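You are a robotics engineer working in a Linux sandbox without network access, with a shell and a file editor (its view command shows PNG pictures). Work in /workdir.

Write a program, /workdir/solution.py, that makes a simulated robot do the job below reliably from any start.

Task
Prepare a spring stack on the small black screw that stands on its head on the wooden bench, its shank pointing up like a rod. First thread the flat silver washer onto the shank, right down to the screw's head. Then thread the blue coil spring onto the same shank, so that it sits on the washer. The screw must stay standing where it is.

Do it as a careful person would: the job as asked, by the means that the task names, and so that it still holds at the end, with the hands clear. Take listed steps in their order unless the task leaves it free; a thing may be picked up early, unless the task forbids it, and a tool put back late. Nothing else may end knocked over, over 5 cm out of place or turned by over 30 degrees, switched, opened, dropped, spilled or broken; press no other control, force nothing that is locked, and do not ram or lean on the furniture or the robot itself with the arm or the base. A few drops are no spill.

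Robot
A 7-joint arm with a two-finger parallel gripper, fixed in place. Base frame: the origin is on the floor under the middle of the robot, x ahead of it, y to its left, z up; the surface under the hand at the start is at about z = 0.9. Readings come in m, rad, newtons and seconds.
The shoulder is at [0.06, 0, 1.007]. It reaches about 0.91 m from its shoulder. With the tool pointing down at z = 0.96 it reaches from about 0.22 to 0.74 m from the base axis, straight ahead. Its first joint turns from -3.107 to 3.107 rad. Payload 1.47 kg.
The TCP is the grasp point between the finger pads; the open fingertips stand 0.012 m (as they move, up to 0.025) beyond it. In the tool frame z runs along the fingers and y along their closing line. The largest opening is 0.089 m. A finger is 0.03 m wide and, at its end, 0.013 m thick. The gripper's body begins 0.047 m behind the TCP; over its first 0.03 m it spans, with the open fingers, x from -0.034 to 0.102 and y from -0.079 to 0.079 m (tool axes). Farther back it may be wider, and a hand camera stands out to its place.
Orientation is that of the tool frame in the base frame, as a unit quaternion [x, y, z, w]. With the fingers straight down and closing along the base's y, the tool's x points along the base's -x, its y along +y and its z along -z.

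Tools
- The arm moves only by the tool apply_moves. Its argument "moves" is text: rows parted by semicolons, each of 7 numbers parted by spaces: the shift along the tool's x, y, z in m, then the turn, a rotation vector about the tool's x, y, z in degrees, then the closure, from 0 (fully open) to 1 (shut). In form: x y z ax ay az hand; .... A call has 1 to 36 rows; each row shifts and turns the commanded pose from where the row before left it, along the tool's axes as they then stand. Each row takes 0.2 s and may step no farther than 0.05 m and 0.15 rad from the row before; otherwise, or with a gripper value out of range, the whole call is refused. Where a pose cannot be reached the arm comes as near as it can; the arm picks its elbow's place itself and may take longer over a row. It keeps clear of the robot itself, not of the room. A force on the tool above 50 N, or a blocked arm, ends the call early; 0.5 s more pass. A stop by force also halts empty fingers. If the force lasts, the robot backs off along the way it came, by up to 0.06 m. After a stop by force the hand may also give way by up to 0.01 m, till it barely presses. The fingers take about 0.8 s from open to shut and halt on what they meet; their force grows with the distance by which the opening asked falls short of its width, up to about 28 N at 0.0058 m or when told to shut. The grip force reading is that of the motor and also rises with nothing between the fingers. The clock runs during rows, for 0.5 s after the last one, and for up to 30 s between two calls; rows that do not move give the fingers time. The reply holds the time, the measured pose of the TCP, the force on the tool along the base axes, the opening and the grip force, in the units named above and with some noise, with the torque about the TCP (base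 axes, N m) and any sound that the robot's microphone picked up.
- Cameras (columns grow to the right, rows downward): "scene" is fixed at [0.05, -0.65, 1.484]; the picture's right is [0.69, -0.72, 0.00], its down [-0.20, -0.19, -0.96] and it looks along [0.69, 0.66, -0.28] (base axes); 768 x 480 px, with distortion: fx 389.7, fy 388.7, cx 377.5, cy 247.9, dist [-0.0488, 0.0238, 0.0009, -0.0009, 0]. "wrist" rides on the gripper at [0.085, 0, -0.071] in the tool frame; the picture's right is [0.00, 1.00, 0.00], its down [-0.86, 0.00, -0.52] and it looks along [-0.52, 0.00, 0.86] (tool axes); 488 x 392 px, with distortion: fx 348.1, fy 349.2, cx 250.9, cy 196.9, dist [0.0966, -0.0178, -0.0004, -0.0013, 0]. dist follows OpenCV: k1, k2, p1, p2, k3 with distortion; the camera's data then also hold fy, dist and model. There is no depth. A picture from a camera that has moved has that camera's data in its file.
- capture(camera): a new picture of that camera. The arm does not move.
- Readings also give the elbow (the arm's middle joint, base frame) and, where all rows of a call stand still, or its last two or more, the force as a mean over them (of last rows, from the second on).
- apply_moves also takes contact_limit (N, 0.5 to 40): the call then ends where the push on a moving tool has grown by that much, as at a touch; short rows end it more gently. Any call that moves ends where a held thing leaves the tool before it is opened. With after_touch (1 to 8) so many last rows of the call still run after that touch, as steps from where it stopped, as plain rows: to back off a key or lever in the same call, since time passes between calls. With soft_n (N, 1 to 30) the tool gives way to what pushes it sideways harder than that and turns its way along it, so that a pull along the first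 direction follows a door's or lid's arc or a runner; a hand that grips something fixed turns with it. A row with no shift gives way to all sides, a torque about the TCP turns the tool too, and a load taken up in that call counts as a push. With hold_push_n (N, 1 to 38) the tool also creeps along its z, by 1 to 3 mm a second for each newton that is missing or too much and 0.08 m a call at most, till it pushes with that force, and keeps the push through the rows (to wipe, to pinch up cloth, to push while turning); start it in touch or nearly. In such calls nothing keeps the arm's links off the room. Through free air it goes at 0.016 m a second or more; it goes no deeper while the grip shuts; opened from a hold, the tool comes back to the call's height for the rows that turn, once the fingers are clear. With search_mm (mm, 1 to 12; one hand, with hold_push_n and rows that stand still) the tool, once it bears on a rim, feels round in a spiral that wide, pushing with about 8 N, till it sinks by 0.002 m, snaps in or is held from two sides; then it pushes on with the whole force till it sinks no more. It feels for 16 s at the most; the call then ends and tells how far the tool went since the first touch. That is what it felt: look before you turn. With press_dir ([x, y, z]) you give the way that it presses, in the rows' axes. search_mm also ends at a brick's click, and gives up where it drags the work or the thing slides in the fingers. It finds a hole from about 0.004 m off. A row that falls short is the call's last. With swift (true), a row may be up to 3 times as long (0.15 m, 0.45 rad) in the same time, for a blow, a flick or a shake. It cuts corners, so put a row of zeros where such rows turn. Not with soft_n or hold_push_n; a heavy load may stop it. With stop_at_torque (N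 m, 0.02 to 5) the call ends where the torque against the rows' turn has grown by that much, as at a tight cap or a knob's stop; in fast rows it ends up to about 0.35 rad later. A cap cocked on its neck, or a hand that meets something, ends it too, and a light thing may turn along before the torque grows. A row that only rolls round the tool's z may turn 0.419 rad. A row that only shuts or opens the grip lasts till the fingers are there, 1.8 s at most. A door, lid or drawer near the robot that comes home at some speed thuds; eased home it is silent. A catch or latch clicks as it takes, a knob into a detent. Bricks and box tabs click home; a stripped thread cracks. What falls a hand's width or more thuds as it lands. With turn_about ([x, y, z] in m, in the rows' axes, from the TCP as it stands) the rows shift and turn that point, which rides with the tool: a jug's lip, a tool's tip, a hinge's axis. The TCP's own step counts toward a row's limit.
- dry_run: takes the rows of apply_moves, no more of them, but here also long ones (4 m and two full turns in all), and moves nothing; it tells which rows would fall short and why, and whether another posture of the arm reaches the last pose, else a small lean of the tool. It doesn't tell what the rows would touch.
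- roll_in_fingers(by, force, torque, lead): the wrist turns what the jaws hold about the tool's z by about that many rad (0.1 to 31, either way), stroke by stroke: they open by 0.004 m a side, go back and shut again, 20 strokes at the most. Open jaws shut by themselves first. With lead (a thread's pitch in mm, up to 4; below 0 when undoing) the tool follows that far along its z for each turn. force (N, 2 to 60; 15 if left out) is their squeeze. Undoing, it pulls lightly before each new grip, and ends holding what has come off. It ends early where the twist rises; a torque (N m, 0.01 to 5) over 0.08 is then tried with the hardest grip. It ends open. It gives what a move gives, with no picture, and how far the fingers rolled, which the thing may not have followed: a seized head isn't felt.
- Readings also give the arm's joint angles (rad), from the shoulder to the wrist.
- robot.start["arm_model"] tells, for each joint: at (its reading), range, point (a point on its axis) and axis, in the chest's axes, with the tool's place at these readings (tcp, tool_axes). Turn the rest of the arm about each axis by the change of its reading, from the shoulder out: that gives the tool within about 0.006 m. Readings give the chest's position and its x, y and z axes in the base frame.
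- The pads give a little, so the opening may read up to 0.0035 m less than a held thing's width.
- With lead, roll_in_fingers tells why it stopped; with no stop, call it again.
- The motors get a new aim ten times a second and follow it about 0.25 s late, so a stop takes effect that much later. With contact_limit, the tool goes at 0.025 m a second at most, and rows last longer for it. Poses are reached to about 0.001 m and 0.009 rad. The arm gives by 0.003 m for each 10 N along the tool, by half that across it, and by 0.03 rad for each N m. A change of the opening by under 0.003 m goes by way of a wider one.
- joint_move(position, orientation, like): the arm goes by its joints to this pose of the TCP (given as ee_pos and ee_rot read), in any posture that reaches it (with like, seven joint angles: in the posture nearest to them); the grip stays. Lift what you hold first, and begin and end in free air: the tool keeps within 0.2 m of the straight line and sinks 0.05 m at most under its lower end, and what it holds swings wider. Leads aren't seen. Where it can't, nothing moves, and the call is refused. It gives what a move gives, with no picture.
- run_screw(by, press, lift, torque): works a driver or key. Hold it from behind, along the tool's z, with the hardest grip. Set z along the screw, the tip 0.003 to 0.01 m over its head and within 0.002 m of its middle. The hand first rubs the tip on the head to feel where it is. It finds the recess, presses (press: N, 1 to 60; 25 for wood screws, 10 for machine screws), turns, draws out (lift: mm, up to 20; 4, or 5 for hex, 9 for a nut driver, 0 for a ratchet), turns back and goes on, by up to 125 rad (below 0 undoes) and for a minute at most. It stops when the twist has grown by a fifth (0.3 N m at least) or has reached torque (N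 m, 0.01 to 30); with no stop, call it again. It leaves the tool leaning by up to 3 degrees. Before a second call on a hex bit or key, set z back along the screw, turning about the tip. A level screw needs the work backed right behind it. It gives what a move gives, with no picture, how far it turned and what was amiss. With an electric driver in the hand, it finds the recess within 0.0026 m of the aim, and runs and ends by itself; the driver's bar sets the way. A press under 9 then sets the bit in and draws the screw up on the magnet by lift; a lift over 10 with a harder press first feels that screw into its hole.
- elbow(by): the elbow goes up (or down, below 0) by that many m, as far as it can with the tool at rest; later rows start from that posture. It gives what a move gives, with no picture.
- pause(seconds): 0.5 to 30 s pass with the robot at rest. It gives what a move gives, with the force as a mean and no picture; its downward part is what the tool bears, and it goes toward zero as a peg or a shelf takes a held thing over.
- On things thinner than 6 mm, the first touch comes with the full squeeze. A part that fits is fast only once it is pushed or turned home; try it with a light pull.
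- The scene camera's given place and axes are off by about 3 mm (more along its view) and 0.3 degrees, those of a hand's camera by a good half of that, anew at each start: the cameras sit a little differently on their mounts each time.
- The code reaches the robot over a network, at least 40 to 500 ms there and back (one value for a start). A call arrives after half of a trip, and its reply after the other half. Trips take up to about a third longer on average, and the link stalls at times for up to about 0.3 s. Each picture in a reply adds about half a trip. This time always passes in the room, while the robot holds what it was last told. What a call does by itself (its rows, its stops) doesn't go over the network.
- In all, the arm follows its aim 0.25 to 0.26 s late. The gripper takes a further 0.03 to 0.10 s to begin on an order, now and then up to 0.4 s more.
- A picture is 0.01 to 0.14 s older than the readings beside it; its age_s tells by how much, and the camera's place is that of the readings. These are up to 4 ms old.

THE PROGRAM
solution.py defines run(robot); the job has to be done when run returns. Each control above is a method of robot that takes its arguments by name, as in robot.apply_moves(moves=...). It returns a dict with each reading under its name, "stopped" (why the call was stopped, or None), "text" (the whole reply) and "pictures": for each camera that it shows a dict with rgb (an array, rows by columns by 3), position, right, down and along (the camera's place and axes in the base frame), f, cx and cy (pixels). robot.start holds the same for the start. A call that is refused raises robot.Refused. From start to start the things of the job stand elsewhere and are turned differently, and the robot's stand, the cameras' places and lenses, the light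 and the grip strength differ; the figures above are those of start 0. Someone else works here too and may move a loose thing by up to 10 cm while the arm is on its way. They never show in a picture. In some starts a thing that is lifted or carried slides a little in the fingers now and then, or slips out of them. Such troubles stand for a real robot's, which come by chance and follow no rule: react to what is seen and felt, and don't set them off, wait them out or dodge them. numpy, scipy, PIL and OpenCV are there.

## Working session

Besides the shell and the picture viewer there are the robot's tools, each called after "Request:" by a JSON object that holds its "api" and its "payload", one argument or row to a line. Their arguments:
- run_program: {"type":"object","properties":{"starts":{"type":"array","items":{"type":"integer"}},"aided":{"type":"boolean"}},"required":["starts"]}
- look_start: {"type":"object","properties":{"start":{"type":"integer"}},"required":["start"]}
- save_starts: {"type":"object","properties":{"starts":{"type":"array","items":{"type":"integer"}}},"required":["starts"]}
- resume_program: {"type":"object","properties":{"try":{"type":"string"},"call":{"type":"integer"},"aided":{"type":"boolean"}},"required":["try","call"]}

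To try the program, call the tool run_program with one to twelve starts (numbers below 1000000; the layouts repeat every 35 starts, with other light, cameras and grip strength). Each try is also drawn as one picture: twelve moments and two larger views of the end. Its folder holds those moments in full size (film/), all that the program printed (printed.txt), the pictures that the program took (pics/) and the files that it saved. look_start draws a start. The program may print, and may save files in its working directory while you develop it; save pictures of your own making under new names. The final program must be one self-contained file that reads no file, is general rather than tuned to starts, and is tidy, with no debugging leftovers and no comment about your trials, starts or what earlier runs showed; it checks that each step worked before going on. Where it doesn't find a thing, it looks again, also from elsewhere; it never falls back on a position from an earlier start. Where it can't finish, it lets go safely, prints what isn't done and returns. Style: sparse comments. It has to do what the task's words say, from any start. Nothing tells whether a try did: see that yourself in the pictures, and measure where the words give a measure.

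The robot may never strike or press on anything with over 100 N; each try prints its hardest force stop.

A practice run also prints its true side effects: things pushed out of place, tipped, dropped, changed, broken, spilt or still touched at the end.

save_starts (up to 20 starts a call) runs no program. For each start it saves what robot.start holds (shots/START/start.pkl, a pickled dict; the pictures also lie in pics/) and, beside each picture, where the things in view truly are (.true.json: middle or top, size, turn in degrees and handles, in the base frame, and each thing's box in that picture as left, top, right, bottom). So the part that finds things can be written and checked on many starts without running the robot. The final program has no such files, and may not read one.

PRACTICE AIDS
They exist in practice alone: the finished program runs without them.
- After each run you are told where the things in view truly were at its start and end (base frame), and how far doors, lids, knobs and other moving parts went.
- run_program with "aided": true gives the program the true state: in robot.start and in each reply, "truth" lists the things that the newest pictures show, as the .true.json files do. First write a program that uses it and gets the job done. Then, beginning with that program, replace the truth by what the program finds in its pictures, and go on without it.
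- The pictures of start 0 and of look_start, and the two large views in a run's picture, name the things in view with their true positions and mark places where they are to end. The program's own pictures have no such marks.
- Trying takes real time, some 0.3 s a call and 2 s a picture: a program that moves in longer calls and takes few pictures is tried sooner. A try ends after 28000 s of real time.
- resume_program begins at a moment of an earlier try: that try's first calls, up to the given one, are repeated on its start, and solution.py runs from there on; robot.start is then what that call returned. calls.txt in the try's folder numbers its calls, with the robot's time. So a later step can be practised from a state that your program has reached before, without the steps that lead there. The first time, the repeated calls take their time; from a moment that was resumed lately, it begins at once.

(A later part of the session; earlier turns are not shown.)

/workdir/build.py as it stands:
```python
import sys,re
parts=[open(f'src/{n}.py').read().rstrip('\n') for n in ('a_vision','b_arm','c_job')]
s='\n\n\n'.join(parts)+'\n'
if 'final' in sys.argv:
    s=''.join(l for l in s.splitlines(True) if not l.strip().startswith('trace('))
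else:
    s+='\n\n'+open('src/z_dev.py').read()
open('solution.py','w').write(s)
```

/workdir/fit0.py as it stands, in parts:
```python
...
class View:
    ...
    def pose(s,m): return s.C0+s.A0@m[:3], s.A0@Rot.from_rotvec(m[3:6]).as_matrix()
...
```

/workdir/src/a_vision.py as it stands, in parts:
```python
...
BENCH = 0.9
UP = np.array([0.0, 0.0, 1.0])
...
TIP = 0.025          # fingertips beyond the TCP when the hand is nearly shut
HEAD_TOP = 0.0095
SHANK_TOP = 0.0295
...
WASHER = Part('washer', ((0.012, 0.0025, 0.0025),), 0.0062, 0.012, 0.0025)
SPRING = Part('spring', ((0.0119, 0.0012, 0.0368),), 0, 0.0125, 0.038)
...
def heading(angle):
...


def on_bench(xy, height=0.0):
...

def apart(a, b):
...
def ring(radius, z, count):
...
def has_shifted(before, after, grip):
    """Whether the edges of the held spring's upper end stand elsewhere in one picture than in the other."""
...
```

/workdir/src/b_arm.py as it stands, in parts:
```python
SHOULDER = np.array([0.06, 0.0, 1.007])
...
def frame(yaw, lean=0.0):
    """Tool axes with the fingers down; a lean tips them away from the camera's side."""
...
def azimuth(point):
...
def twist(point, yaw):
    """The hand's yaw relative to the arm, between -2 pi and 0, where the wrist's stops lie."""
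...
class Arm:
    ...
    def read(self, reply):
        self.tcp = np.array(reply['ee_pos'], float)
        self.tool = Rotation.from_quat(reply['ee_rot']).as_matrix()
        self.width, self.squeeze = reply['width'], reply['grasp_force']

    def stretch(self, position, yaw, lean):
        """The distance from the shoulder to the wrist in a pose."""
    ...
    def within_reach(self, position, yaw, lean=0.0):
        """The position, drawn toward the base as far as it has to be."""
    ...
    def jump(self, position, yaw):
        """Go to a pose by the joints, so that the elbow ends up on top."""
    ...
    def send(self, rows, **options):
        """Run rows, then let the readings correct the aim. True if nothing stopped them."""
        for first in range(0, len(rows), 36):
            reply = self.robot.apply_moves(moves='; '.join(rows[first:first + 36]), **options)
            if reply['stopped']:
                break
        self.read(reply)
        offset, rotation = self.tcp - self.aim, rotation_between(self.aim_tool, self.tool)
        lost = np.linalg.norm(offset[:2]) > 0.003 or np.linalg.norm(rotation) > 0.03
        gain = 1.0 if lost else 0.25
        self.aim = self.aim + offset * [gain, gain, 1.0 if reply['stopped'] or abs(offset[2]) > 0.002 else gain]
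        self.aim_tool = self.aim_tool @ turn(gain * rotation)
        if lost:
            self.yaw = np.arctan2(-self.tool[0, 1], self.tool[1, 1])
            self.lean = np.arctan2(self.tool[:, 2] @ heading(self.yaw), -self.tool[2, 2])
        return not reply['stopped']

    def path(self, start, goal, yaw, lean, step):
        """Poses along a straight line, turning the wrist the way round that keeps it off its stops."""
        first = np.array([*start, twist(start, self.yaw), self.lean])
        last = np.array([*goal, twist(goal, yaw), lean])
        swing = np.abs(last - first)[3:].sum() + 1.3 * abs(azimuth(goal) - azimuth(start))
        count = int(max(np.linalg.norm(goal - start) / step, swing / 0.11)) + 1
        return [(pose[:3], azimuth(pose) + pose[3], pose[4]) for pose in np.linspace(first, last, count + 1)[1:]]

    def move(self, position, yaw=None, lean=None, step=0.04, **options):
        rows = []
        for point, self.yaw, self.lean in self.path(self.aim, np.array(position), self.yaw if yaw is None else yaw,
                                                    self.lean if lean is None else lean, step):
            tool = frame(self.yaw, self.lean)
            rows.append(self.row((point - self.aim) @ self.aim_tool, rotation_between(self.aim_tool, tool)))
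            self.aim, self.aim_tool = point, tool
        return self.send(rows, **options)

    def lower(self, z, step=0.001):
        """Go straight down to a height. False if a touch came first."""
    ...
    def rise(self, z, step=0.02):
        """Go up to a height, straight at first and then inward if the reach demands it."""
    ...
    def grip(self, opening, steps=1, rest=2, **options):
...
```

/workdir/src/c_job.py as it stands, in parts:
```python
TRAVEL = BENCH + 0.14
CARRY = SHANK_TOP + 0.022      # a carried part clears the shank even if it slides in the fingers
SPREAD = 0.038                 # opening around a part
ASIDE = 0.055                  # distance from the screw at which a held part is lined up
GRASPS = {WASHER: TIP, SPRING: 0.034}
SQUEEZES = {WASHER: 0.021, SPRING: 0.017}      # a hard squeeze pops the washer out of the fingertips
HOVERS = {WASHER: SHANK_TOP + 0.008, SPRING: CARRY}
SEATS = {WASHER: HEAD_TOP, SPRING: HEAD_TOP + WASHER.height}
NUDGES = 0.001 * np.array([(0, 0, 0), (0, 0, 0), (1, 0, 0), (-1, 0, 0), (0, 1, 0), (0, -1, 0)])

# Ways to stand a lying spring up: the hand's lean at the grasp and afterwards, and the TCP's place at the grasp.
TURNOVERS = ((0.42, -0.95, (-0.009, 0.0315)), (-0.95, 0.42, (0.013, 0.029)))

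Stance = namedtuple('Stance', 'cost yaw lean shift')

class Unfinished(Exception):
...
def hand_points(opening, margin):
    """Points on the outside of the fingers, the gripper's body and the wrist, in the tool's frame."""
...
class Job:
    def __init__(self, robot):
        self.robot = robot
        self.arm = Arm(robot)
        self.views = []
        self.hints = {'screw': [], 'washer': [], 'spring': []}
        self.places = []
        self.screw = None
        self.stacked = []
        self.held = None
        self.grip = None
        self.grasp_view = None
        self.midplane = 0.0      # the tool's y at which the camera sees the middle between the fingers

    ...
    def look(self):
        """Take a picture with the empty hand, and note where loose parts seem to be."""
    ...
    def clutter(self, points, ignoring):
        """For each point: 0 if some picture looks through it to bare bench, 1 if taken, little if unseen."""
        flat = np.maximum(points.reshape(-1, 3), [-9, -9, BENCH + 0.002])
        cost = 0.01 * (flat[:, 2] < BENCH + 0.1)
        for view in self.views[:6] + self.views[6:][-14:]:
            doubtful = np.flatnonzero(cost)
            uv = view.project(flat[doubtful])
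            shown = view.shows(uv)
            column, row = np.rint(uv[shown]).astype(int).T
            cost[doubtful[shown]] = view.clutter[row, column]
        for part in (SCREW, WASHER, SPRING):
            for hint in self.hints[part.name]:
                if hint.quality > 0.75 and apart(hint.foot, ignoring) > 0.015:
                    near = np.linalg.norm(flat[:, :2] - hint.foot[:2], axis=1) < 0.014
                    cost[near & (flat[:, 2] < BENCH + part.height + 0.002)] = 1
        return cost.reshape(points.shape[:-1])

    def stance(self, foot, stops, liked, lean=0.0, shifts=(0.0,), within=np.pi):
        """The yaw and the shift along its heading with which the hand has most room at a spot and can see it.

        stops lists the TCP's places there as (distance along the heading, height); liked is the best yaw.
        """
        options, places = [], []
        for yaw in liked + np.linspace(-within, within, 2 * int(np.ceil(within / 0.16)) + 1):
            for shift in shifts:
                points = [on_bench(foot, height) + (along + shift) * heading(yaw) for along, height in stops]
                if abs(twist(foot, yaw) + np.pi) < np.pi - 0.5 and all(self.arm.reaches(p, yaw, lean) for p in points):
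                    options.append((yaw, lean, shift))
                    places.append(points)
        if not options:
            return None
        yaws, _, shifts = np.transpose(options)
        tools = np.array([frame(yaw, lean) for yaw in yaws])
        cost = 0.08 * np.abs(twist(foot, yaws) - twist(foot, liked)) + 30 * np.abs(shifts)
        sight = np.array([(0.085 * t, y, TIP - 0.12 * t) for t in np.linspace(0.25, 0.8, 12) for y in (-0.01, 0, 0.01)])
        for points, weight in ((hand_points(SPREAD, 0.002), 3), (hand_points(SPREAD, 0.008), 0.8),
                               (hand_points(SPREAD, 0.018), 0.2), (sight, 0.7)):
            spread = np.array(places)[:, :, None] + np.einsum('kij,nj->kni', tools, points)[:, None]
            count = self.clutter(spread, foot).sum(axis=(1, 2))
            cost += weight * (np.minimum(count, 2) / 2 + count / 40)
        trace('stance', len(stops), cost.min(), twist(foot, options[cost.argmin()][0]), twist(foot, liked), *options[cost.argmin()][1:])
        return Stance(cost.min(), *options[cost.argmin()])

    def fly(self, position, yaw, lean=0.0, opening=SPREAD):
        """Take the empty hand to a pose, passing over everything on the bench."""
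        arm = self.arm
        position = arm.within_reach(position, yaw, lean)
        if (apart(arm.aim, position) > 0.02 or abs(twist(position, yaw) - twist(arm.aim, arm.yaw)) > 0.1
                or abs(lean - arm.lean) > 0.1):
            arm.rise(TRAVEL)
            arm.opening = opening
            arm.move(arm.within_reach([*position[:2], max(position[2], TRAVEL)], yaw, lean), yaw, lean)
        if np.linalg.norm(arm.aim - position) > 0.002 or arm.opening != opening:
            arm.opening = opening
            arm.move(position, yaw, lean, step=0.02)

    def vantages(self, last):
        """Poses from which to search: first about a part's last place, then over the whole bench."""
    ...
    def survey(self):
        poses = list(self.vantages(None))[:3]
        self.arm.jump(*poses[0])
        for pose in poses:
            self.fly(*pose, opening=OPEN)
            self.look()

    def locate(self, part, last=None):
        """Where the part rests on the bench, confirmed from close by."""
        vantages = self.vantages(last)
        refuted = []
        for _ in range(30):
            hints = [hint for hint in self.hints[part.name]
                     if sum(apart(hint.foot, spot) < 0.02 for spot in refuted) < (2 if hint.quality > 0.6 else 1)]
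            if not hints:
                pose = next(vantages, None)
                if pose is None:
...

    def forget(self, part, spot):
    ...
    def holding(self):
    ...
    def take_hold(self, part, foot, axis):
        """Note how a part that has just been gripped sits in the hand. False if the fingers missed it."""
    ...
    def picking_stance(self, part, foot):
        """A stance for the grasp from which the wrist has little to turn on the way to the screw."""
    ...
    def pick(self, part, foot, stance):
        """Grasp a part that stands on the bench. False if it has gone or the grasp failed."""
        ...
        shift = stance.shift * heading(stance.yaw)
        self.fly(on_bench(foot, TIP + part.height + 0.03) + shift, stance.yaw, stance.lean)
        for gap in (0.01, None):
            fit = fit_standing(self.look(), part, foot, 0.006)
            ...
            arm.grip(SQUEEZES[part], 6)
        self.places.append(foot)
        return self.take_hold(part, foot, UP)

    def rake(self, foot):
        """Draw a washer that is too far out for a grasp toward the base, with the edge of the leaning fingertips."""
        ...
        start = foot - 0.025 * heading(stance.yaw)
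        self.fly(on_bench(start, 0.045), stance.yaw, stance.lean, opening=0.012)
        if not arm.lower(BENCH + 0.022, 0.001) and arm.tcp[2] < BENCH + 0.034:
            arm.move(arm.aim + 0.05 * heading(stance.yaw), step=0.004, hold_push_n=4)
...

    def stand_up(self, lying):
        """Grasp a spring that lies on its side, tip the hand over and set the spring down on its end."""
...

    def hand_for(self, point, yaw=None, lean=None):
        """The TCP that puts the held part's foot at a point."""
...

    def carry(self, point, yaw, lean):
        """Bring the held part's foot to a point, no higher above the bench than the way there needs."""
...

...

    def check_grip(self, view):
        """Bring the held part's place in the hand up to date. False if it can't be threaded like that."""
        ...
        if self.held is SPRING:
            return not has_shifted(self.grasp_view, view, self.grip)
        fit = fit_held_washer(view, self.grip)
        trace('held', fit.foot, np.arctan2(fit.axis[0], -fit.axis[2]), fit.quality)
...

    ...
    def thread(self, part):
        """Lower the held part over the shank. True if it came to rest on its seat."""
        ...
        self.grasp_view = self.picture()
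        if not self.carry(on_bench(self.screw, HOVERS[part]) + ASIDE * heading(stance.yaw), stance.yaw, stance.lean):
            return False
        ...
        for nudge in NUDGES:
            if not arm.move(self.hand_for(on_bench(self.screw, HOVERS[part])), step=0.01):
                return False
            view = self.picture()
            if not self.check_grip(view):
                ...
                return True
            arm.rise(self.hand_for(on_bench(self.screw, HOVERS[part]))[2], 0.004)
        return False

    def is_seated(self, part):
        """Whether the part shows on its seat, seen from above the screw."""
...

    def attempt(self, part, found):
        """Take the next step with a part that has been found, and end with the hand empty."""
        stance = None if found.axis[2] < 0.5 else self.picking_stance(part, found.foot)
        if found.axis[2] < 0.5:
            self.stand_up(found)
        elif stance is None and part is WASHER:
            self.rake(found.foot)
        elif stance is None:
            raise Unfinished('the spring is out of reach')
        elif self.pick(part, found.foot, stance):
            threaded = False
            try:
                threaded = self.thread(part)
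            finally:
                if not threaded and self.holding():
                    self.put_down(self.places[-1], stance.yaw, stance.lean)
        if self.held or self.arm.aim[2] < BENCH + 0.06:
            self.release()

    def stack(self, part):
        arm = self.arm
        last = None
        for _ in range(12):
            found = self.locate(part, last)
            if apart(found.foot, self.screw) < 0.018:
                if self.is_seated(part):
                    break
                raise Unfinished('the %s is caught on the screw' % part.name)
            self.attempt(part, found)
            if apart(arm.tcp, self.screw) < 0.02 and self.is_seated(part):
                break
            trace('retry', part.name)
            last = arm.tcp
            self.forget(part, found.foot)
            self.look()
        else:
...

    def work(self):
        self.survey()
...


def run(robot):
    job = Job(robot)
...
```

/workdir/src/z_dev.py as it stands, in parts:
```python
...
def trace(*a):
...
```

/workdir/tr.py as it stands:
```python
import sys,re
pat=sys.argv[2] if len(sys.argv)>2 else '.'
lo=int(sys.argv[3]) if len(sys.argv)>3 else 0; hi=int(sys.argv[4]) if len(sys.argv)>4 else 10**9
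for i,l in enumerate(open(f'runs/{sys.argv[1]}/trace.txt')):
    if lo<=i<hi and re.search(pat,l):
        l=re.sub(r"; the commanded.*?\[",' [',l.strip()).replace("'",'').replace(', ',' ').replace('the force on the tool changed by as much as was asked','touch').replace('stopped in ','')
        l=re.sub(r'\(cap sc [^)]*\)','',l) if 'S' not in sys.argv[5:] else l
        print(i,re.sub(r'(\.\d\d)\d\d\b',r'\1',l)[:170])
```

View /workdir/v/a.png

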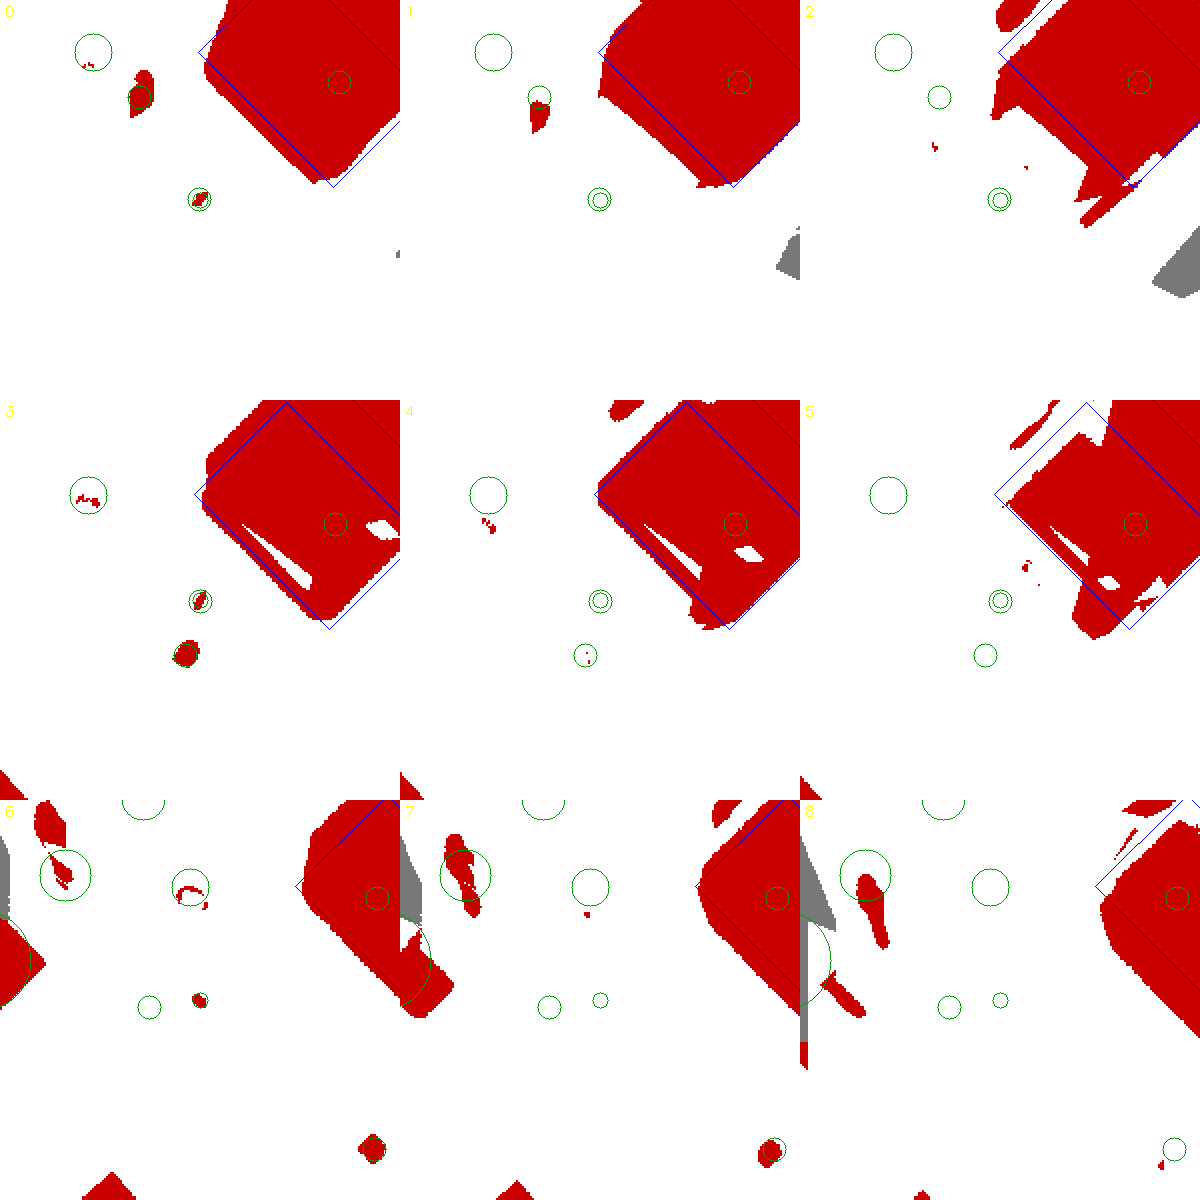

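```bash
cd /workdir && python - <<'EOF'
s=open('src/b_arm.py').read()
def rep(a,b):
    global s
    assert s.count(a)==1,(a,s.count(a));s=s.replace(a,b)
rep("""        self.width, self.squeeze = reply['width'], reply['grasp_force']
""","""        self.width, self.squeeze = reply['width'], reply['grasp_force']
        self.elbow_height, self.swivel = reply['elbow'][2], reply['joint angles'][2]
""")
rep('''True if nothing stopped them."""''','''True if nothing stopped them and the tool kept up."""''')
rep("""        self.read(reply)
        offset,""","""        self.read(reply)
        if self.elbow_height < SHOULDER[2] + 0.09:
            trace('ELBOW', self.elbow_height)
            self.read(self.robot.elbow(by=0.15))
        offset,""")
rep("""        return not reply['stopped']
""","""        return not reply['stopped'] and np.linalg.norm(offset[:2]) < 0.006
""")
rep("""        return [(pose[:3], azimuth(pose) + pose[3], pose[4]) for pose in np.linspace(first, last, count + 1)[1:]]
""","""        poses = [(pose[:3], azimuth(pose) + pose[3], pose[4]) for pose in np.linspace(first, last, count + 1)[1:]]
        if swing > 0.3:
            poses[:-1] = [(self.within_reach(*pose), *pose[1:]) for pose in poses[:-1]]
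        return poses
""")
rep("step=0.04, **options","step=0.035, **options")
open('src/b_arm.py','w').write(s)

s=open('src/c_job.py').read()
a=s.index('TRAVEL =');b=s.index('Stance = ')
s='''TRAVEL = BENCH + 0.14
TALLEST = 0.065                # of the things within reach
LOW = 0.022                    # a part is carried low where it can be, so that it can't fall far
SPREAD = 0.038                 # opening around a part
ASIDE = 0.055                  # distance from the screw at which a held part is lined up
SLIDE = 0.018                  # by which the spring may sink in the fingers
GRASPS = {WASHER: TIP, SPRING: 0.034}
SQUEEZES = {WASHER: 0.021, SPRING: 0.017}      # a hard squeeze pops the washer out of the fingertips
HOVERS = {WASHER: SHANK_TOP + 0.008, SPRING: SHANK_TOP + 0.004 + SLIDE}
SEATS = {WASHER: HEAD_TOP, SPRING: HEAD_TOP + WASHER.height}
NUDGES = 0.001 * np.array([(0, 0, 0), (0, 0, 0), (1, 0, 0), (-1, 0, 0), (0, 1, 0), (0, -1, 0)])
STEEP, FLAT = 0.42, -0.95      # the hand's leans before and after it stands a lying spring up

'''+s[b:]
rep("        self.places = []\n","        self.places = []         # spots that are known to be on the bench\n        self.last = {}           # where each part's foot was last\n")
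rep("flat[:, 2] < BENCH + 0.1)","flat[:, 2] < BENCH + TALLEST)")
rep("np.pi - 0.5 and all","np.pi - 0.3 and all")
rep("""        cost = 0.08 * np.abs(twist(foot, yaws) - twist(foot, liked)) + 30 * np.abs(shifts)
""","""        cost = 0.08 * np.abs(twist(foot, yaws) - twist(foot, liked)) + 30 * np.abs(shifts)
        cost += 2 * np.maximum(np.abs(twist(foot, yaws) + np.pi) - np.pi + 0.55, 0)
""")
rep("""            arm.opening = opening
            arm.move(arm.within_reach([*position[:2], max""","""            if abs(arm.swivel) > 0.9:
                trace('SWIVEL', arm.swivel)
                arm.move(arm.within_reach([*arm.aim[:2], BENCH + 0.3], arm.yaw), lean=0.0)
                arm.jump(arm.aim, arm.yaw)
            arm.opening = opening
            arm.move(arm.within_reach([*position[:2], max""")
rep("""            arm.move(position, yaw, lean, step=0.02)
""","""            arm.move(position, yaw, lean, step=0.02)
        return np.linalg.norm(arm.tcp - position) < 0.006
""")
rep("""            self.look()

    def locate(self, part, last=None):""","""            self.look()
        self.last = {name: hints[0].foot for name, hints in self.hints.items() if hints}

    def locate(self, part):""")
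rep("vantages = self.vantages(last)\n","vantages = self.vantages(self.last.get(part.name))\n")
rep("""        self.fly(on_bench(foot, TIP + part.height + 0.03) + shift, stance.yaw, stance.lean)
""","""        if not self.fly(on_bench(foot, TIP + part.height + 0.03) + shift, stance.yaw, stance.lean):
            return False
""")
rep("""        self.places.append(foot)
        return self.take_hold""","""        return self.take_hold""")
rep("""        self.fly(on_bench(start, 0.045), stance.yaw, stance.lean, opening=0.012)
        if not arm.lower""","""        arrived = self.fly(on_bench(start, 0.045), stance.yaw, stance.lean, opening=0.012)
        if arrived and not arm.lower""")
a=s.index('    def stand_up(');b=s.index('    def hand_for(')
s=s[:a]+'''    def free_spot(self, near, twists, lean, within):
        """A place and yaw for setting a part down. The bench is there between any two spots known to be on it."""
        spots = [a + t * (b - a) for a, b in combinations([self.screw] + self.places[:3], 2) for t in (0.3, 0.5, 0.75, 1)]
        options = []
        for spot in sorted(spots, key=lambda spot: apart(spot, near)):
            cost = self.clutter(spot + ring(0.015, 0.002, 12), self.screw).sum() / 4
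            cost += 100 * max(0.055 - apart(spot, self.screw), 0)
            for angle in twists:
                stance = self.stance(spot, [(0, 0.034), (0, 0.06)], azimuth(spot) + angle, lean, within=within)
                if stance:
                    options.append((cost + stance.cost, stance.yaw, *spot))
            if options and min(options)[0] < 0.5:
                break
        if not options:
            raise Unfinished('there is no room to set a part down')
        _, yaw, *spot = min(options)
        trace('spot', min(options)[0], np.array(spot), twist(spot, yaw))
        return np.array(spot), yaw

    def stand_up(self, lying):
        """Grasp a spring that lies on its side, tip the hand over and set the spring on its foot again.

        Where the hand has no room for that grasp, the spring is only laid down in a better place.
        """
        arm = self.arm
        # Its ends look alike, but it will have toppled away from where its foot was.
        footward = lying.axis * (1 if (self.last.get('spring', lying.foot) - lying.foot) @ lying.axis > 0 else -1)
        angle = np.arctan2(footward[1], footward[0])
        stops = [(-0.009, 0.0315), (-0.009, 0.05)]
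        options = [(self.stance(lying.foot, stops, angle + flip, STEEP, within=0.32), flip) for flip in (0, np.pi)]
        options = [(stance.cost + 0.7 * flip, stance.yaw, flip) for stance, flip in options if stance]
        if not options:
            raise Unfinished('the spring lies out of reach')
        _, yaw, flip = min(options)
        trace('standup', min(options)[0], twist(lying.foot, yaw), flip, (self.last['spring'] - lying.foot) @ footward)
        twists = (-np.pi / 2, -3 * np.pi / 2) if flip else (-np.pi, -0.7, 0.7 - 2 * np.pi)
        spot, final_yaw = self.free_spot(lying.foot, twists, STEEP if flip else FLAT, 0.48)

        place = on_bench(lying.foot, stops[0][1]) + stops[0][0] * heading(yaw)
        if not (self.fly(place + 0.035 * UP, yaw, STEEP, opening=0.046) and arm.move(place, step=0.004, contact_limit=2)):
            return
        arm.grip(SQUEEZES[SPRING], 8)
        axis = -heading(yaw + flip)
        foot = lying.foot - axis * SPRING.height / 2 + (0 if flip else SPRING.radius * UP)
        if not self.take_hold(SPRING, foot, axis):
            return
        if flip:
            self.put_down(spot, final_yaw, STEEP)
        elif self.carry(on_bench(spot, LOW + SPRING.radius), final_yaw, 0.0, SPRING.radius):
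            self.put_down(spot, final_yaw, FLAT, SPRING.radius)

'''+s[b:]
a=s.index('    def carry(');b=s.index('    def check_grip(')
s=s[:a]+'''    def carry(self, point, yaw, lean, overhang=0.0):
        """Bring the held part's foot to a point, no higher above the bench than the way there needs."""
        arm = self.arm
        body = np.r_[hand_points(0.025, 0.008), self.grip.foot + ring(0.018, 0.008 + overhang, 12)]
        goal = self.hand_for(point, yaw, lean)
        for clearance in (LOW, SHANK_TOP + LOW, TALLEST + 0.015):
            foot = on_bench(point, clearance + overhang)
            level = max(self.hand_for(foot)[2], self.hand_for(foot, yaw, lean)[2], arm.aim[2])
            start = arm.within_reach([*arm.aim[:2], level], arm.yaw, arm.lean)
            end = arm.within_reach([*goal[:2], level], yaw, lean)
            swept = np.array([p + body @ frame(*angles).T for p, *angles in arm.path(start, end, yaw, lean, 0.008)])
            swept = swept[np.linalg.norm(swept[..., :2] - arm.aim[:2], axis=-1) > 0.028]
            blocked = (self.clutter(swept, arm.aim) > 0.5).sum()
            trace('carry', clearance, blocked)
            if blocked < 3:
                break
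        if not (arm.rise(level, 0.01) and arm.move(end, yaw, lean, step=0.016)):
            return False
        return np.linalg.norm(goal - end) < 0.001 or arm.move(goal, step=0.008)

    def put_down(self, spot, yaw, lean, overhang=0.0):
        """Set the held part on the bench, by touch."""
        if self.carry(on_bench(spot, LOW), yaw, lean, overhang) or self.holding():
            self.arm.lower(self.hand_for(on_bench(spot, -0.03))[2], 0.002)
        trace('down', self.arm.tcp + self.arm.tool @ self.grip.foot)

    def release(self):
        arm = self.arm
        if self.held:
            self.last[self.held.name] = arm.tcp + arm.tool @ self.grip.foot
            self.held = None
        arm.grip(max(arm.opening, SPREAD), 6)
        arm.rise(arm.aim[2] + 0.05, 0.008)

'''+s[b:]
rep("""            return not has_shifted(self.grasp_view, view, self.grip)
""","""            shifted = has_shifted(self.grasp_view, view, self.grip)
            self.grip = self.grip._replace(foot=self.grip.foot - shifted * SLIDE * self.grip.axis)
            return not shifted
""")
rep("""        if not self.carry(on_bench(self.screw, HOVERS[part]) + ASIDE""","""        if not self.carry(on_bench(self.screw, LOW) + ASIDE""")
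rep("""            if not arm.move(self.hand_for(on_bench(self.screw, HOVERS[part])), step=0.01):
                return False
""","""            hover = self.hand_for(on_bench(self.screw, HOVERS[part]))
            if not (arm.rise(hover[2], 0.008) and arm.move(hover, step=0.01)):
                return False
""")
rep("""            arm.rise(self.hand_for(on_bench(self.screw, HOVERS[part]))[2], 0.004)
        return False""","""        arm.rise(hover[2], 0.008)
        return False""")
a=s.index('    def attempt(');b=s.index('    def work(')
s=s[:a]+'''    def attempt(self, part, found):
        """Take the next step with a part that has been found."""
        arm = self.arm
        if found.axis[2] < 0.5:
            return self.stand_up(found)
        self.last[part.name] = found.foot
        self.places.append(found.foot)
        stance = self.picking_stance(part, found.foot)
        if stance is None and part is WASHER:
            return self.rake(found.foot)
        if stance is None:
            raise Unfinished('the spring or the screw is out of reach')
        if self.pick(part, found.foot, stance) and not self.thread(part) and self.holding():
            self.put_down(*self.free_spot(arm.aim, [twist(arm.aim, arm.yaw)], arm.lean, 0.64), arm.lean)

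    def stack(self, part):
        for _ in range(12):
            found = self.locate(part)
            if apart(found.foot, self.screw) < 0.018:
                if self.is_seated(part):
                    break
                raise Unfinished('the %s is caught on the screw' % part.name)
            self.attempt(part, found)
            self.release()
            if apart(self.arm.tcp, self.screw) < 0.02 and self.is_seated(part):
                break
            trace('retry', part.name, self.last[part.name])
            self.forget(part, found.foot)
            self.look()
        else:
            raise Unfinished('the %s is not on the screw' % part.name)
        self.stacked.append(part)
        self.hints[part.name] = []

'''+s[b:]
a=s.index('def run(')
s=s[:a].rstrip()+'''

    def withdraw(self):
        """Set down what is still in the hand, and take the hand away."""
        arm = self.arm
        if self.held:
            if self.holding():
                self.put_down(self.places[-1], arm.yaw, arm.lean)
            self.release()
        arm.rise(TRAVEL + 0.04)


def run(robot):
    job = Job(robot)
    try:
        job.work()
        print('The washer and the spring are on the screw.')
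    except (Unfinished, robot.Refused) as reason:
        print('Not done:', reason)
    job.withdraw()
'''
open('src/c_job.py','w').write(s)
EOF
python build.py && python -c "import solution"
```

```text
(no output)
```

Request:
{"api": "run_program", "payload": {
  "starts": [1,3,9,19,15,30],
  "aided": true
}}

```text
start 1: the program ran to its end; ended at 366 s after 190 calls; force stops 0; side effects: none; picture: runs/013_start1/film.png
truly, at the start (base frame, m): washer middle [0.654, 0.305, 0.901], turned -157.0 degrees; cap screw middle [0.66, 0.254, 0.915], turned -153.0 degrees; die spring middle [0.511, 0.08, 0.919], turned 170.0 degrees; red shop rag middle [0.318, 0.346, 0.903]
truly, at the end (base frame, m): cap screw middle [0.66, 0.254, 0.915], turned -153.0 degrees; die spring middle [0.66, 0.256, 0.931], turned 67.0 degrees; o-ring middle [0.773, 0.264, 0.902], turned -135.0 degrees; inspection stamp middle [0.785, 0.389, 0.934], turned -45.0 degrees; felt oil dauber middle [0.863, 0.311, 0.943], turned -135.0 degrees; blue parts bin middle [0.752, 0.045, 0.93], turned -45.0 degrees; blue ink pad middle [0.7, 0.474, 0.906], turned -45.0 degrees; felt oil pad middle [0.94, 0.234, 0.91], turned -135.0 degrees; red shop rag middle [0.318, 0.346, 0.903]; route card middle [0.544, 0.601, 0.901], turned -41.0 degrees; paint brush middle [0.978, 0.059, 0.908], turned -42.0 degrees; green parts bin middle [0.879, -0.083, 0.93], turned -45.0 degrees
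The washer and the spring are on the screw.
t 365.6 retries 8

start 3: the program ran to its end; ended at 161 s after 82 calls; force stops 0; side effects: none; picture: runs/013_start3/film.png
truly, at the start (base frame, m): washer middle [0.728, 0.252, 0.901], turned -105.0 degrees; cap screw middle [0.726, 0.158, 0.915], turned 2.0 degrees; die spring middle [0.719, 0.031, 0.919], turned -147.0 degrees; red shop rag middle [0.354, 0.311, 0.903]
truly, at the end (base frame, m): washer middle [0.726, 0.158, 0.911], turned -117.0 degrees; cap screw middle [0.726, 0.158, 0.915], turned 2.0 degrees; die spring middle [0.726, 0.159, 0.931], turned -134.0 degrees; o-ring middle [0.761, 0.116, 0.902], turned -135.0 degrees; felt oil dauber middle [0.898, 0.276, 0.943], turned -135.0 degrees; inspection stamp middle [0.82, 0.354, 0.934], turned -45.0 degrees; cracked rusty washer middle [0.75, -0.071, 0.905], turned -95.0 degrees; blue parts bin middle [0.74, -0.103, 0.93], turned -45.0 degrees; felt oil pad middle [0.976, 0.198, 0.91], turned -135.0 degrees; cracked rusty washer middle [0.731, -0.13, 0.905], turned 35.0 degrees; blue ink pad middle [0.735, 0.439, 0.906], turned -45.0 degrees; paint brush middle [0.966, -0.089, 0.908], turned -42.0 degrees; red shop rag middle [0.354, 0.311, 0.903]; green parts bin middle [0.867, -0.23, 0.93], turned -45.0 degrees; steel cup middle [1.117, 0.085, 0.943], turned -135.0 degrees
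The washer and the spring are on the screw.
t 161.0 retries 2

start 9: the program ran to its end; ended at 174 s after 102 calls; force stops 0; side effects: washer tipped; picture: runs/013_start9/film.png
truly, at the start (base frame, m): washer middle [0.638, 0.236, 0.901], turned 3.0 degrees; cap screw middle [0.689, 0.005, 0.915], turned 1.0 degrees; die spring middle [0.791, 0.066, 0.919], turned -168.0 degrees
truly, at the end (base frame, m): washer middle [0.69, 0.005, 0.911], turned 114.0 degrees; cap screw middle [0.69, 0.005, 0.915], turned 1.0 degrees; die spring middle [0.689, 0.005, 0.931], turned -169.0 degrees; blue parts bin middle [0.815, -0.107, 0.93], turned -45.0 degrees; cracked rusty washer middle [0.825, -0.075, 0.905], turned -95.0 degrees; cracked rusty washer middle [0.806, -0.134, 0.905], turned 35.0 degrees; o-ring middle [0.836, 0.112, 0.902], turned -135.0 degrees; green parts bin middle [0.942, -0.235, 0.93], turned -45.0 degrees; paint brush middle [1.041, -0.093, 0.908], turned -42.0 degrees; felt oil dauber middle [0.933, 0.311, 0.943], turned -135.0 degrees; felt oil pad middle [1.011, 0.234, 0.91], turned -135.0 degrees; inspection stamp middle [0.856, 0.389, 0.934], turned -45.0 degrees
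The washer and the spring are on the screw.
t 173.5 retries 2

start 19: the program ran to its end; ended at 422 s after 228 calls; force stops 0; side effects: spring tipped; case b3 cap screw tipped; case b3 cap screw was pushed out of place; picture: runs/013_start19/film.png
truly, at the start (base frame, m): washer middle [0.636, 0.302, 0.901], turned -13.0 degrees; cap screw middle [0.594, 0.078, 0.915], turned 35.0 degrees; die spring middle [0.538, 0.093, 0.919], turned 144.0 degrees; red shop rag middle [0.283, 0.311, 0.903]
truly, at the end (base frame, m): washer middle [0.596, 0.077, 0.901], turned -65.0 degrees; cap screw middle [0.623, 0.063, 0.907], turned 65.0 degrees; die spring middle [0.603, 0.153, 0.912], turned 137.0 degrees; o-ring middle [0.699, 0.19, 0.902], turned -135.0 degrees; cracked rusty washer middle [0.688, 0.002, 0.905], turned -95.0 degrees; blue parts bin middle [0.677, -0.03, 0.93], turned -45.0 degrees; cracked rusty washer middle [0.669, -0.057, 0.905], turned 35.0 degrees; left finishing bench drawer middle [0.541, 0.088, 0.778], slid to 0.0 (shut 0.0, open 0.415); felt oil dauber middle [0.827, 0.276, 0.943], turned -135.0 degrees; blue ink pad middle [0.665, 0.439, 0.906], turned -45.0 degrees; felt oil pad middle [0.905, 0.198, 0.91], turned -135.0 degrees; green parts bin middle [0.805, -0.157, 0.93], turned -45.0 degrees; red shop rag middle [0.283, 0.311, 0.903]; paint brush middle [0.904, -0.015, 0.908], turned -42.0 degrees
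truly, parts that move: left finishing bench drawer slides from 0 (shut) to 415 (open) mm: 0 at the start, 0 to 0 on the way, 0 at the end
Not done: the spring is not on the screw
t 422.4 retries 12

start 15: the program ran to its end; ended at 200 s after 130 calls; force stops 0; side effects: none; picture: runs/013_start15/film.png
truly, at the start (base frame, m): washer middle [0.504, 0.381, 0.901], turned -46.0 degrees; cap screw middle [0.555, 0.25, 0.915], turned 65.0 degrees; die spring middle [0.36, 0.162, 0.919], turned 117.0 degrees
truly, at the end (base frame, m): washer middle [0.555, 0.249, 0.911], turned -62.0 degrees; cap screw middle [0.555, 0.25, 0.915], turned 65.0 degrees; die spring middle [0.554, 0.25, 0.931], turned 120.0 degrees; o-ring middle [0.721, 0.212, 0.902], turned -135.0 degrees; inspection stamp middle [0.785, 0.389, 0.934], turned -45.0 degrees; red shop rag middle [0.318, 0.346, 0.903]; blue ink pad middle [0.7, 0.474, 0.906], turned -45.0 degrees; blue parts bin middle [0.699, -0.008, 0.93], turned -45.0 degrees; felt oil dauber middle [0.863, 0.311, 0.943], turned -135.0 degrees; route card middle [0.544, 0.601, 0.901], turned -41.0 degrees; felt oil pad middle [0.94, 0.234, 0.91], turned -135.0 degrees
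truly, parts that move: left finishing bench drawer slides from 0 (shut) to 415 (open) mm: 0 at the start, 0 to 0 on the way, 0 at the end
The washer and the spring are on the screw.
t 199.9 retries 4

start 30: the program ran to its end; ended at 125 s after 60 calls; force stops 0; side effects: none; picture: runs/013_start30/film.png
truly, at the start (base frame, m): washer middle [0.699, 0.219, 0.901], turned -146.0 degrees; cap screw middle [0.68, 0.033, 0.915], turned 77.0 degrees; die spring middle [0.497, 0.226, 0.919], turned -15.0 degrees; blue parts bin middle [0.746, -0.039, 0.93], turned -45.0 degrees; cracked rusty washer middle [0.737, -0.066, 0.905], turned 35.0 degrees; cracked rusty washer middle [0.757, -0.007, 0.905], turned -95.0 degrees
truly, at the end (base frame, m): washer middle [0.681, 0.033, 0.911], turned -162.0 degrees; cap screw middle [0.68, 0.033, 0.915], turned 77.0 degrees; die spring middle [0.497, 0.226, 0.919], turned -15.0 degrees
truly, parts that move: left finishing bench drawer slides from 0 (shut) to 415 (open) mm: 0 at the start, 0 to 0 on the way, 0 at the end
Not done: the washer was not found
t 124.5 retries 1
```

```bash
cd /workdir && P='STOP|located|standup|spot|down|retry|grasp|match|carry|seat|SWIV|ELB|raked|screw \['; python tr.py 013_start19 "$P|pic " 30 150 S| sed 's/(washer[^)]*)//; s/call //' | cut -c1-130
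```

```text
30 pic 10 33 t 69.20 [600.3 75.4 981.1]  (cap sc [0.623 0.063 0.907] 98) (die sp [0.559 0.099 0.912] 91)
31 seated washer [3.4 -0.9 9.5] 0.76
33 pic 11 37 t 73.30 [540.0 94.1 1040.5]  (cap sc [0.623 0.063 0.907] 98) (die sp [0.559 0.099 0.912] 91)
34 located spring [558.2 96.0 900.0] [807.7 -589.7 0.0] 0.99
37 standup 2.21 -0.66 3.14 0.01
40 spot 0.14 [609.5 142.2 900.0] -2.05
41 grasp [550.7 100.6 930.9] 0.02
42 carry 0.02 1
43 STOP 43 row 2: the held thing left the tool [553.3 101.9 952.0] [-1.2 1.3 -0.4] 0.01
44 down [545.4 108.6 921.1]
45 retry spring [545.4 108.6 921.1]
46 pic 12 46 t 95.30 [552.9 101.4 1002.9]  (cap sc [0.623 0.063 0.907] 98) (die sp [0.56 0.099 0.912] 91)
48 pic 13 49 t 99.10 [560.9 98.9 1040.1]  (cap sc [0.623 0.063 0.907] 98) (die sp [0.56 0.099 0.912] 91)
49 located spring [560.3 99.9 900.0] [-904.5 426.5 0.0] 0.99
52 standup 2.19 -0.63 3.14 0.01
55 spot 0.25 [609.5 142.2 900.0] -2.05
56 grasp [553.0 103.6 931.8] 0.02
57 carry 0.02 0
58 STOP 56 row 13: touch [605.8 132.1 931.8] [0.2 0.4 0.7] 0.02
59 down [610.0 142.3 900.0]
60 retry spring [610.0 142.3 900.0]
61 pic 14 59 t 123.20 [605.3 132.2 981.3]  (cap sc [0.623 0.063 0.907] 98) (die sp [0.604 0.124 0.912] 91)
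63 pic 15 63 t 128.30 [604.5 124.4 1039.3]  (cap sc [0.623 0.063 0.907] 98) (die sp [0.604 0.124 0.912] 91)
64 located spring [604.8 122.8 900.0] [238.8 971.1 0.0] 0.99
67 standup 2.19 -2.03 3.14 0.02
72 spot 0.00 [617.1 187.9 900.0] -1.57
73 grasp [607.1 131.5 932.2] 0.02
74 carry 0.02 0
75 STOP 70 row 12: touch [618.3 177.7 933.5] [-0.6 -0.1 0.5] 0.02
76 down [617.0 187.6 901.2]
77 retry spring [617.0 187.6 901.2]
78 pic 16 73 t 149.50 [617.8 177.9 983.2]  (cap sc [0.623 0.063 0.907] 98) (die sp [0.62 0.169 0.912] 91)
80 pic 17 77 t 155.10 [621.8 169.1 1038.7]  (cap sc [0.623 0.063 0.907] 98) (die sp [0.62 0.169 0.912] 91)
81 located spring [621.3 169.1 900.0] [-306.8 951.8 0.0] 0.99
84 standup 2.19 -1.55 3.14 0.01
91 spot 0.01 [626.6 245.1 900.0] -4.87
92 grasp [618.2 177.9 930.7] 0.02
93 carry 0.02 0
94 STOP 84 row 13: touch [625.9 254.6 930.6] [0.3 -0.6 0.6] 0.02
95 down [626.5 244.7 899.9]
96 retry spring [626.5 244.7 899.9]
97 pic 18 87 t 181.50 [626.1 255.1 980.6]  (cap sc [0.623 0.063 0.907] 98) (die sp [0.624 0.263 0.912] 91)
99 pic 19 91 t 186.80 [622.7 261.6 1040.2]  (cap sc [0.623 0.063 0.907] 98) (die sp [0.624 0.263 0.912] 91)
100 located spring [622.7 262.4 900.0] [-252.6 967.6 0.0] 0.99
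103 standup 2.19 -4.89 3.14 0.01
110 spot 0.00 [617.1 187.9 900.0] -1.57
111 grasp [625.2 253.9 931.9] 0.02
112 carry 0.02 0
113 STOP 97 row 17: the held thing left the tool [602.3 210.6 954.4] [0.1 0.6 -0.8] 0.01
114 down [612.6 211.4 922.5]
115 retry spring [612.6 211.4 922.5]
116 pic 20 100 t 206.80 [585.3 201.5 1005.5]  (cap sc [0.623 0.063 0.907] 98) (die sp [0.61 0.223 0.912] 91)
117 pic 21 103 t 215.00 [613.3 210.8 1120.2]  (cap sc [0.623 0.063 0.907] 98) (die sp [0.61 0.223 0.912] 91)
119 pic 22 105 t 217.80 [611.2 222.7 1040.5]  (cap sc [0.623 0.063 0.907] 98) (die sp [0.61 0.223 0.912] 91)
120 located spring [610.2 224.0 900.0] [-999.9 -11.9 0.0] 0.99
123 standup 0.02 -0.69 0 0.00
132 spot 0.26 [636.0 302.2 900.0] -3.62
133 grasp [602.6 226.1 931.1] 0.02
134 carry 0.02 0
135 carry 0.02 0
136 STOP 115 row 13: touch [622.8 304.6 931.5] [-0.4 1.5 0.2] 0.02
137 down [635.8 302.7 901.6]
138 retry spring [635.8 302.7 901.6]
139 pic 23 118 t 249.60 [622.8 304.0 981.5]  (cap sc [0.623 0.063 0.907] 98) (die sp [0.635 0.304 0.919] 0)
141 pic 24 122 t 255.90 [636.1 302.2 1041.0]  (cap sc [0.623 0.063 0.907] 98) (die sp [0.635 0.304 0.919] 0)
142 located spring [635.1 302.4 900.0] [0.0 0.0 1000.0] 0.91
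145 pic 25 125 t 260.30 [634.5 303.3 993.8]  (cap sc [0.623 0.063 0.907] 98) (die sp [0.635 0.304 0.919] 0)
147 pic 26 127 t 262.60 [635.6 302.4 973.0]  (cap sc [0.623 0.063 0.907] 98) (die sp [0.635 0.304 0.919] 0)
149 grasp [635.4 302.5 934.3] 0.02
```

```bash
cd /workdir && P='STOP|located|standup|spot|down|retry|grasp|match|carry|seat|SWIV|ELB|raked|screw \['; for s in 1 15; do echo == $s; python tr.py 013_start$s 'held thing|standup|spot|retry|match|SWIV|ELB|located spr' | cut -c1-110; done; echo == 9; python tr.py 013_start9 "$P|pic " 0 50 | sed 's/(die[^)]*)//'| cut -c1-130; echo == 30;  python tr.py 013_start30 . 8 40 | sed 's/(die[^)]*)//'| cut -c1-130
```

```text
== 1
20 STOP call 22 row 1: the held thing left the tool [653.2 307.5 940.2] [-0.3 0.2 1.3] 0.02
21 retry washer [653.3 307.1 915.0]
50 located spring [511.4 80.8 900.0] [0.0 0.0 1000.0] 0.96
62 match 0.87
66 spot 0.00 [615.0 203.2 900.0] -2.63
68 STOP call 66 row 12: the held thing left the tool [614.3 202.9 937.6] [-0.2 0.3 -0.4] 0.01
70 retry spring [614.9 203.1 903.1]
74 located spring [640.4 239.1 900.0] [0.0 0.0 1000.0] 0.86
86 match 0.89
88 STOP call 86 row 6: the held thing left the tool [658.9 254.2 984.7] [-0.2 0.6 -0.4] 0.01
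91 retry spring [659.1 253.8 951.1]
96 located spring [628.1 196.1 900.0] [45.5 999.0 0.0] 1.00
99 standup 2.19 -1.94 3.14 0.05
122 spot 0.01 [547.1 137.2 900.0] -1.73
127 retry spring [547.6 137.2 900.0]
131 located spring [550.2 118.4 900.0] [-113.8 993.5 0.0] 1.00
134 standup 0.23 -5.15 0 0.01
153 spot 0.03 [585.9 168.0 900.0] -5.10
157 STOP call 117 row 10: the held thing left the tool [586.6 181.7 964.8] [-2.1 0.8 -0.8] 0.01
159 retry spring [585.2 170.0 933.0]
163 located spring [586.7 141.9 900.0] [18.9 999.8 0.0] 0.99
166 standup 0.24 -5.31 0 0.02
170 spot 0.28 [585.9 168.0 900.0] -5.10
173 STOP call 129 row 7: the held thing left the tool [584.5 151.0 961.7] [-0.6 -0.4 0.6] 0.01
174 retry spring [585.8 168.9 933.4]
178 located spring [584.9 139.0 900.0] [161.0 986.9 0.0] 0.99
181 standup 0.22 -5.29 0 0.02
185 spot 0.03 [585.9 168.0 900.0] -5.10
191 retry spring [585.8 167.9 901.8]
195 located spring [586.0 169.4 900.0] [0.0 0.0 1000.0] 1.00
207 match 0.13
209 spot 0.00 [615.7 202.9 900.0] -2.64
213 retry spring [615.5 202.9 897.5]
217 located spring [614.9 204.6 900.0] [0.0 0.0 1000.0] 0.93
229 match 0.91
232 match 0.86
== 15
21 STOP call 23 row 10: the held thing left the tool [509.6 240.3 974.8] [1.3 -0.4 -0.4] 0.02
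22 retry washer [500.1 238.3 949.5]
34 STOP call 37 row 3: the held thing left the tool [499.2 288.0 925.4] [0.3 1.0 1.7] 0.02
52 located spring [360.9 163.2 900.0] [0.0 0.0 1000.0] 0.94
59 retry spring [360.9 163.2 900.0]
64 located spring [405.2 84.6 900.0] [0.0 0.0 1000.0] 1.00
76 match 0.04
78 spot 0.00 [497.1 224.5 900.0] -2.73
80 STOP call 82 row 1: the held thing left the tool [497.4 224.3 974.2] [-0.9 -0.5 0.4] 0.01
82 retry spring [497.4 225.4 922.2]
86 located spring [503.8 221.0 900.0] [0.0 0.0 1000.0] 0.94
98 match 0.78
101 match 0.17
107 spot 0.00 [496.2 224.9 900.0] -3.08
111 retry spring [497.2 225.1 894.9]
115 located spring [494.6 224.8 900.0] [0.0 0.0 1000.0] 1.00
127 match 0.78
130 match 0.76
== 9
0 pic 0 call 2 t 6.10 [525.1 70.3 1220.3]
1 pic 1 call 4 t 9.50 [448.4 265.6 1219.4]
2 pic 2 call 6 t 12.50 [373.8 98.3 1219.7]
4 pic 3 call 8 t 16.90 [688.7 3.9 1038.8] (washer [0.638 0.236 0.901] 0)  
5 located screw [689.7 3.8 900.0] [0.0 0.0 1000.0] 1.00
7 pic 4 call 11 t 20.90 [638.6 232.5 1039.9] (washer [0.638 0.236 0.901] 0)  
8 located washer [638.9 233.9 900.0] [0.0 0.0 1000.0] 0.90
11 pic 5 call 14 t 29.80 [639.8 234.8 957.7] (washer [0.638 0.236 0.901] 0)  
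13 pic 6 call 16 t 31.60 [638.9 236.7 937.2] (washer [0.638 0.236 0.901] 0)  
15 STOP call 18 row 7: touch [638.9 235.7 924.8] [-0.3 -0.4 0.6] 0.03
16 grasp [640.1 234.4 925.2] 0.02
18 pic 7 call 21 t 40.20 [640.1 234.4 925.2] (washer [0.638 0.235 0.901] 0)  
19 carry 0.02 0
20 pic 8 call 25 t 46.10 [649.1 39.7 947.7] (washer [0.648 0.041 0.924] 0)  
22 screw [690.4 5.5 900.0] 0.96
23 STOP call 27 row 1: the held thing left the tool [648.8 39.5 962.3] [0.2 -0.3 0.3] 0.02
24 retry washer [649.0 40.8 937.1]
25 pic 9 call 30 t 53.50 [647.9 39.9 1012.3] (washer [0.648 0.041 0.901] 0)  
27 pic 10 call 32 t 55.30 [649.3 41.3 1039.0] (washer [0.648 0.041 0.901] 0)  
28 located washer [649.2 41.7 900.0] [0.0 0.0 1000.0] 1.00
31 pic 11 call 34 t 58.10 [650.2 40.9 958.3] (washer [0.648 0.041 0.901] 0)  
33 pic 12 call 36 t 60.20 [650.1 41.1 938.5] (washer [0.648 0.041 0.901] 0)  
35 STOP call 38 row 8: touch [649.4 42.0 924.6] [-0.6 -0.3 1.1] 0.03
36 grasp [649.5 40.3 925.1] 0.02
38 pic 13 call 41 t 69.40 [649.5 40.3 925.1] (washer [0.648 0.041 0.901] 0)  
39 carry 0.02 0
40 pic 14 call 45 t 72.90 [649.3 40.3 947.2] (washer [0.648 0.041 0.923] 0)  
42 screw [690.5 5.4 900.0] 0.94
43 pic 15 call 48 t 76.80 [691.2 5.0 962.9] (washer [0.649 0.049 0.901] 180)  
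44 pic 16 call 51 t 81.70 [690.4 4.2 1013.0] (washer [0.649 0.049 0.901] 180)  
45 seated washer [0.0 0.0 9.5] 0.00
46 retry washer [691.3 5.9 937.8]
47 pic 17 call 52 t 81.70 [690.4 4.2 1013.0] (washer [0.649 0.049 0.901] 180)  
49 pic 18 call 55 t 85.00 [652.6 49.3 1040.9] (washer [0.649 0.049 0.901] 180)  
== 30
8 located washer [696.9 219.9 900.0] [0.0 0.0 1000.0] 1.00
9 stance 3 13.09 -3.91 -4.86 0.00 0.00
10 stance 2 0.00 -3.91 -3.91 0.00 0
11 pic 5 call 13 t 29.50 [697.1 220.1 957.2] (washer [0.699 0.219 0.901] 0)  
12 pick washer [701.4 218.5 900.0] 0.96
13 pic 6 call 15 t 31.30 [701.0 219.2 938.1] (washer [0.699 0.219 0.901] 0)  
14 pick washer [701.0 218.9 900.0] 0.92
15 STOP call 17 row 8: touch [700.3 218.9 924.7] [-0.6 0.1 0.8] 0.03
16 grasp [701.2 217.2 925.3] 0.02
17 stance 3 13.00 -3.91 -3.91 0.00 0.00
18 pic 7 call 20 t 39.80 [701.2 217.2 925.3] (washer [0.698 0.218 0.901] 0)  
19 carry 0.02 0
20 pic 8 call 24 t 45.50 [636.5 69.3 946.9] (washer [0.634 0.072 0.923] 0)  
21 held [-0.9 -1.0 25.3] 0.01 0.87
22 screw [682.7 31.6 900.0] 0.95
23 pic 9 call 27 t 49.00 [682.5 29.2 963.9] (washer [0.68 0.031 0.94] 0)  
24 held [-0.6 -0.5 25.3] 0.02 0.73
25 screw [682.9 31.3 900.0] 0.21
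26 screw [682.9 31.3 900.0] 0.21
27 off [-0.7 -0.1 32.4]
28 STOP call 29 row 32: touch [683.5 30.4 935.1] [-0.6 -0.3 0.9] 0.02
29 seat [0.8 -0.4 9.8]
30 pic 10 call 32 t 62.50 [682.9 30.9 985.6] (washer [0.681 0.033 0.911] 0)  
31 seated washer [1.0 -0.2 9.5] 0.45
32 retry washer [683.5 31.2 909.8]
33 pic 11 call 33 t 62.50 [682.9 30.9 985.6] (washer [0.681 0.033 0.911] 0)  
34 pic 12 call 37 t 72.50 [670.4 31.0 1120.2] (washer [0.681 0.033 0.911] 0)  
35 pic 13 call 39 t 79.40 [669.8 29.9 1120.6] (washer [0.681 0.033 0.911] 0)  
36 pic 14 call 42 t 87.00 [525.2 70.5 1220.3] (washer [0.681 0.033 0.911] 0)  
37 pic 15 call 44 t 90.10 [448.7 266.0 1218.3] (washer [0.681 0.033 0.911] 0)  
38 pic 16 call 46 t 93.00 [374.1 97.5 1219.3] (washer [0.681 0.033 0.911] 0)  
39 pic 17 call 48 t 97.10 [313.5 395.3 1220.6] (washer [0.681 0.033 0.911] 0)  
```

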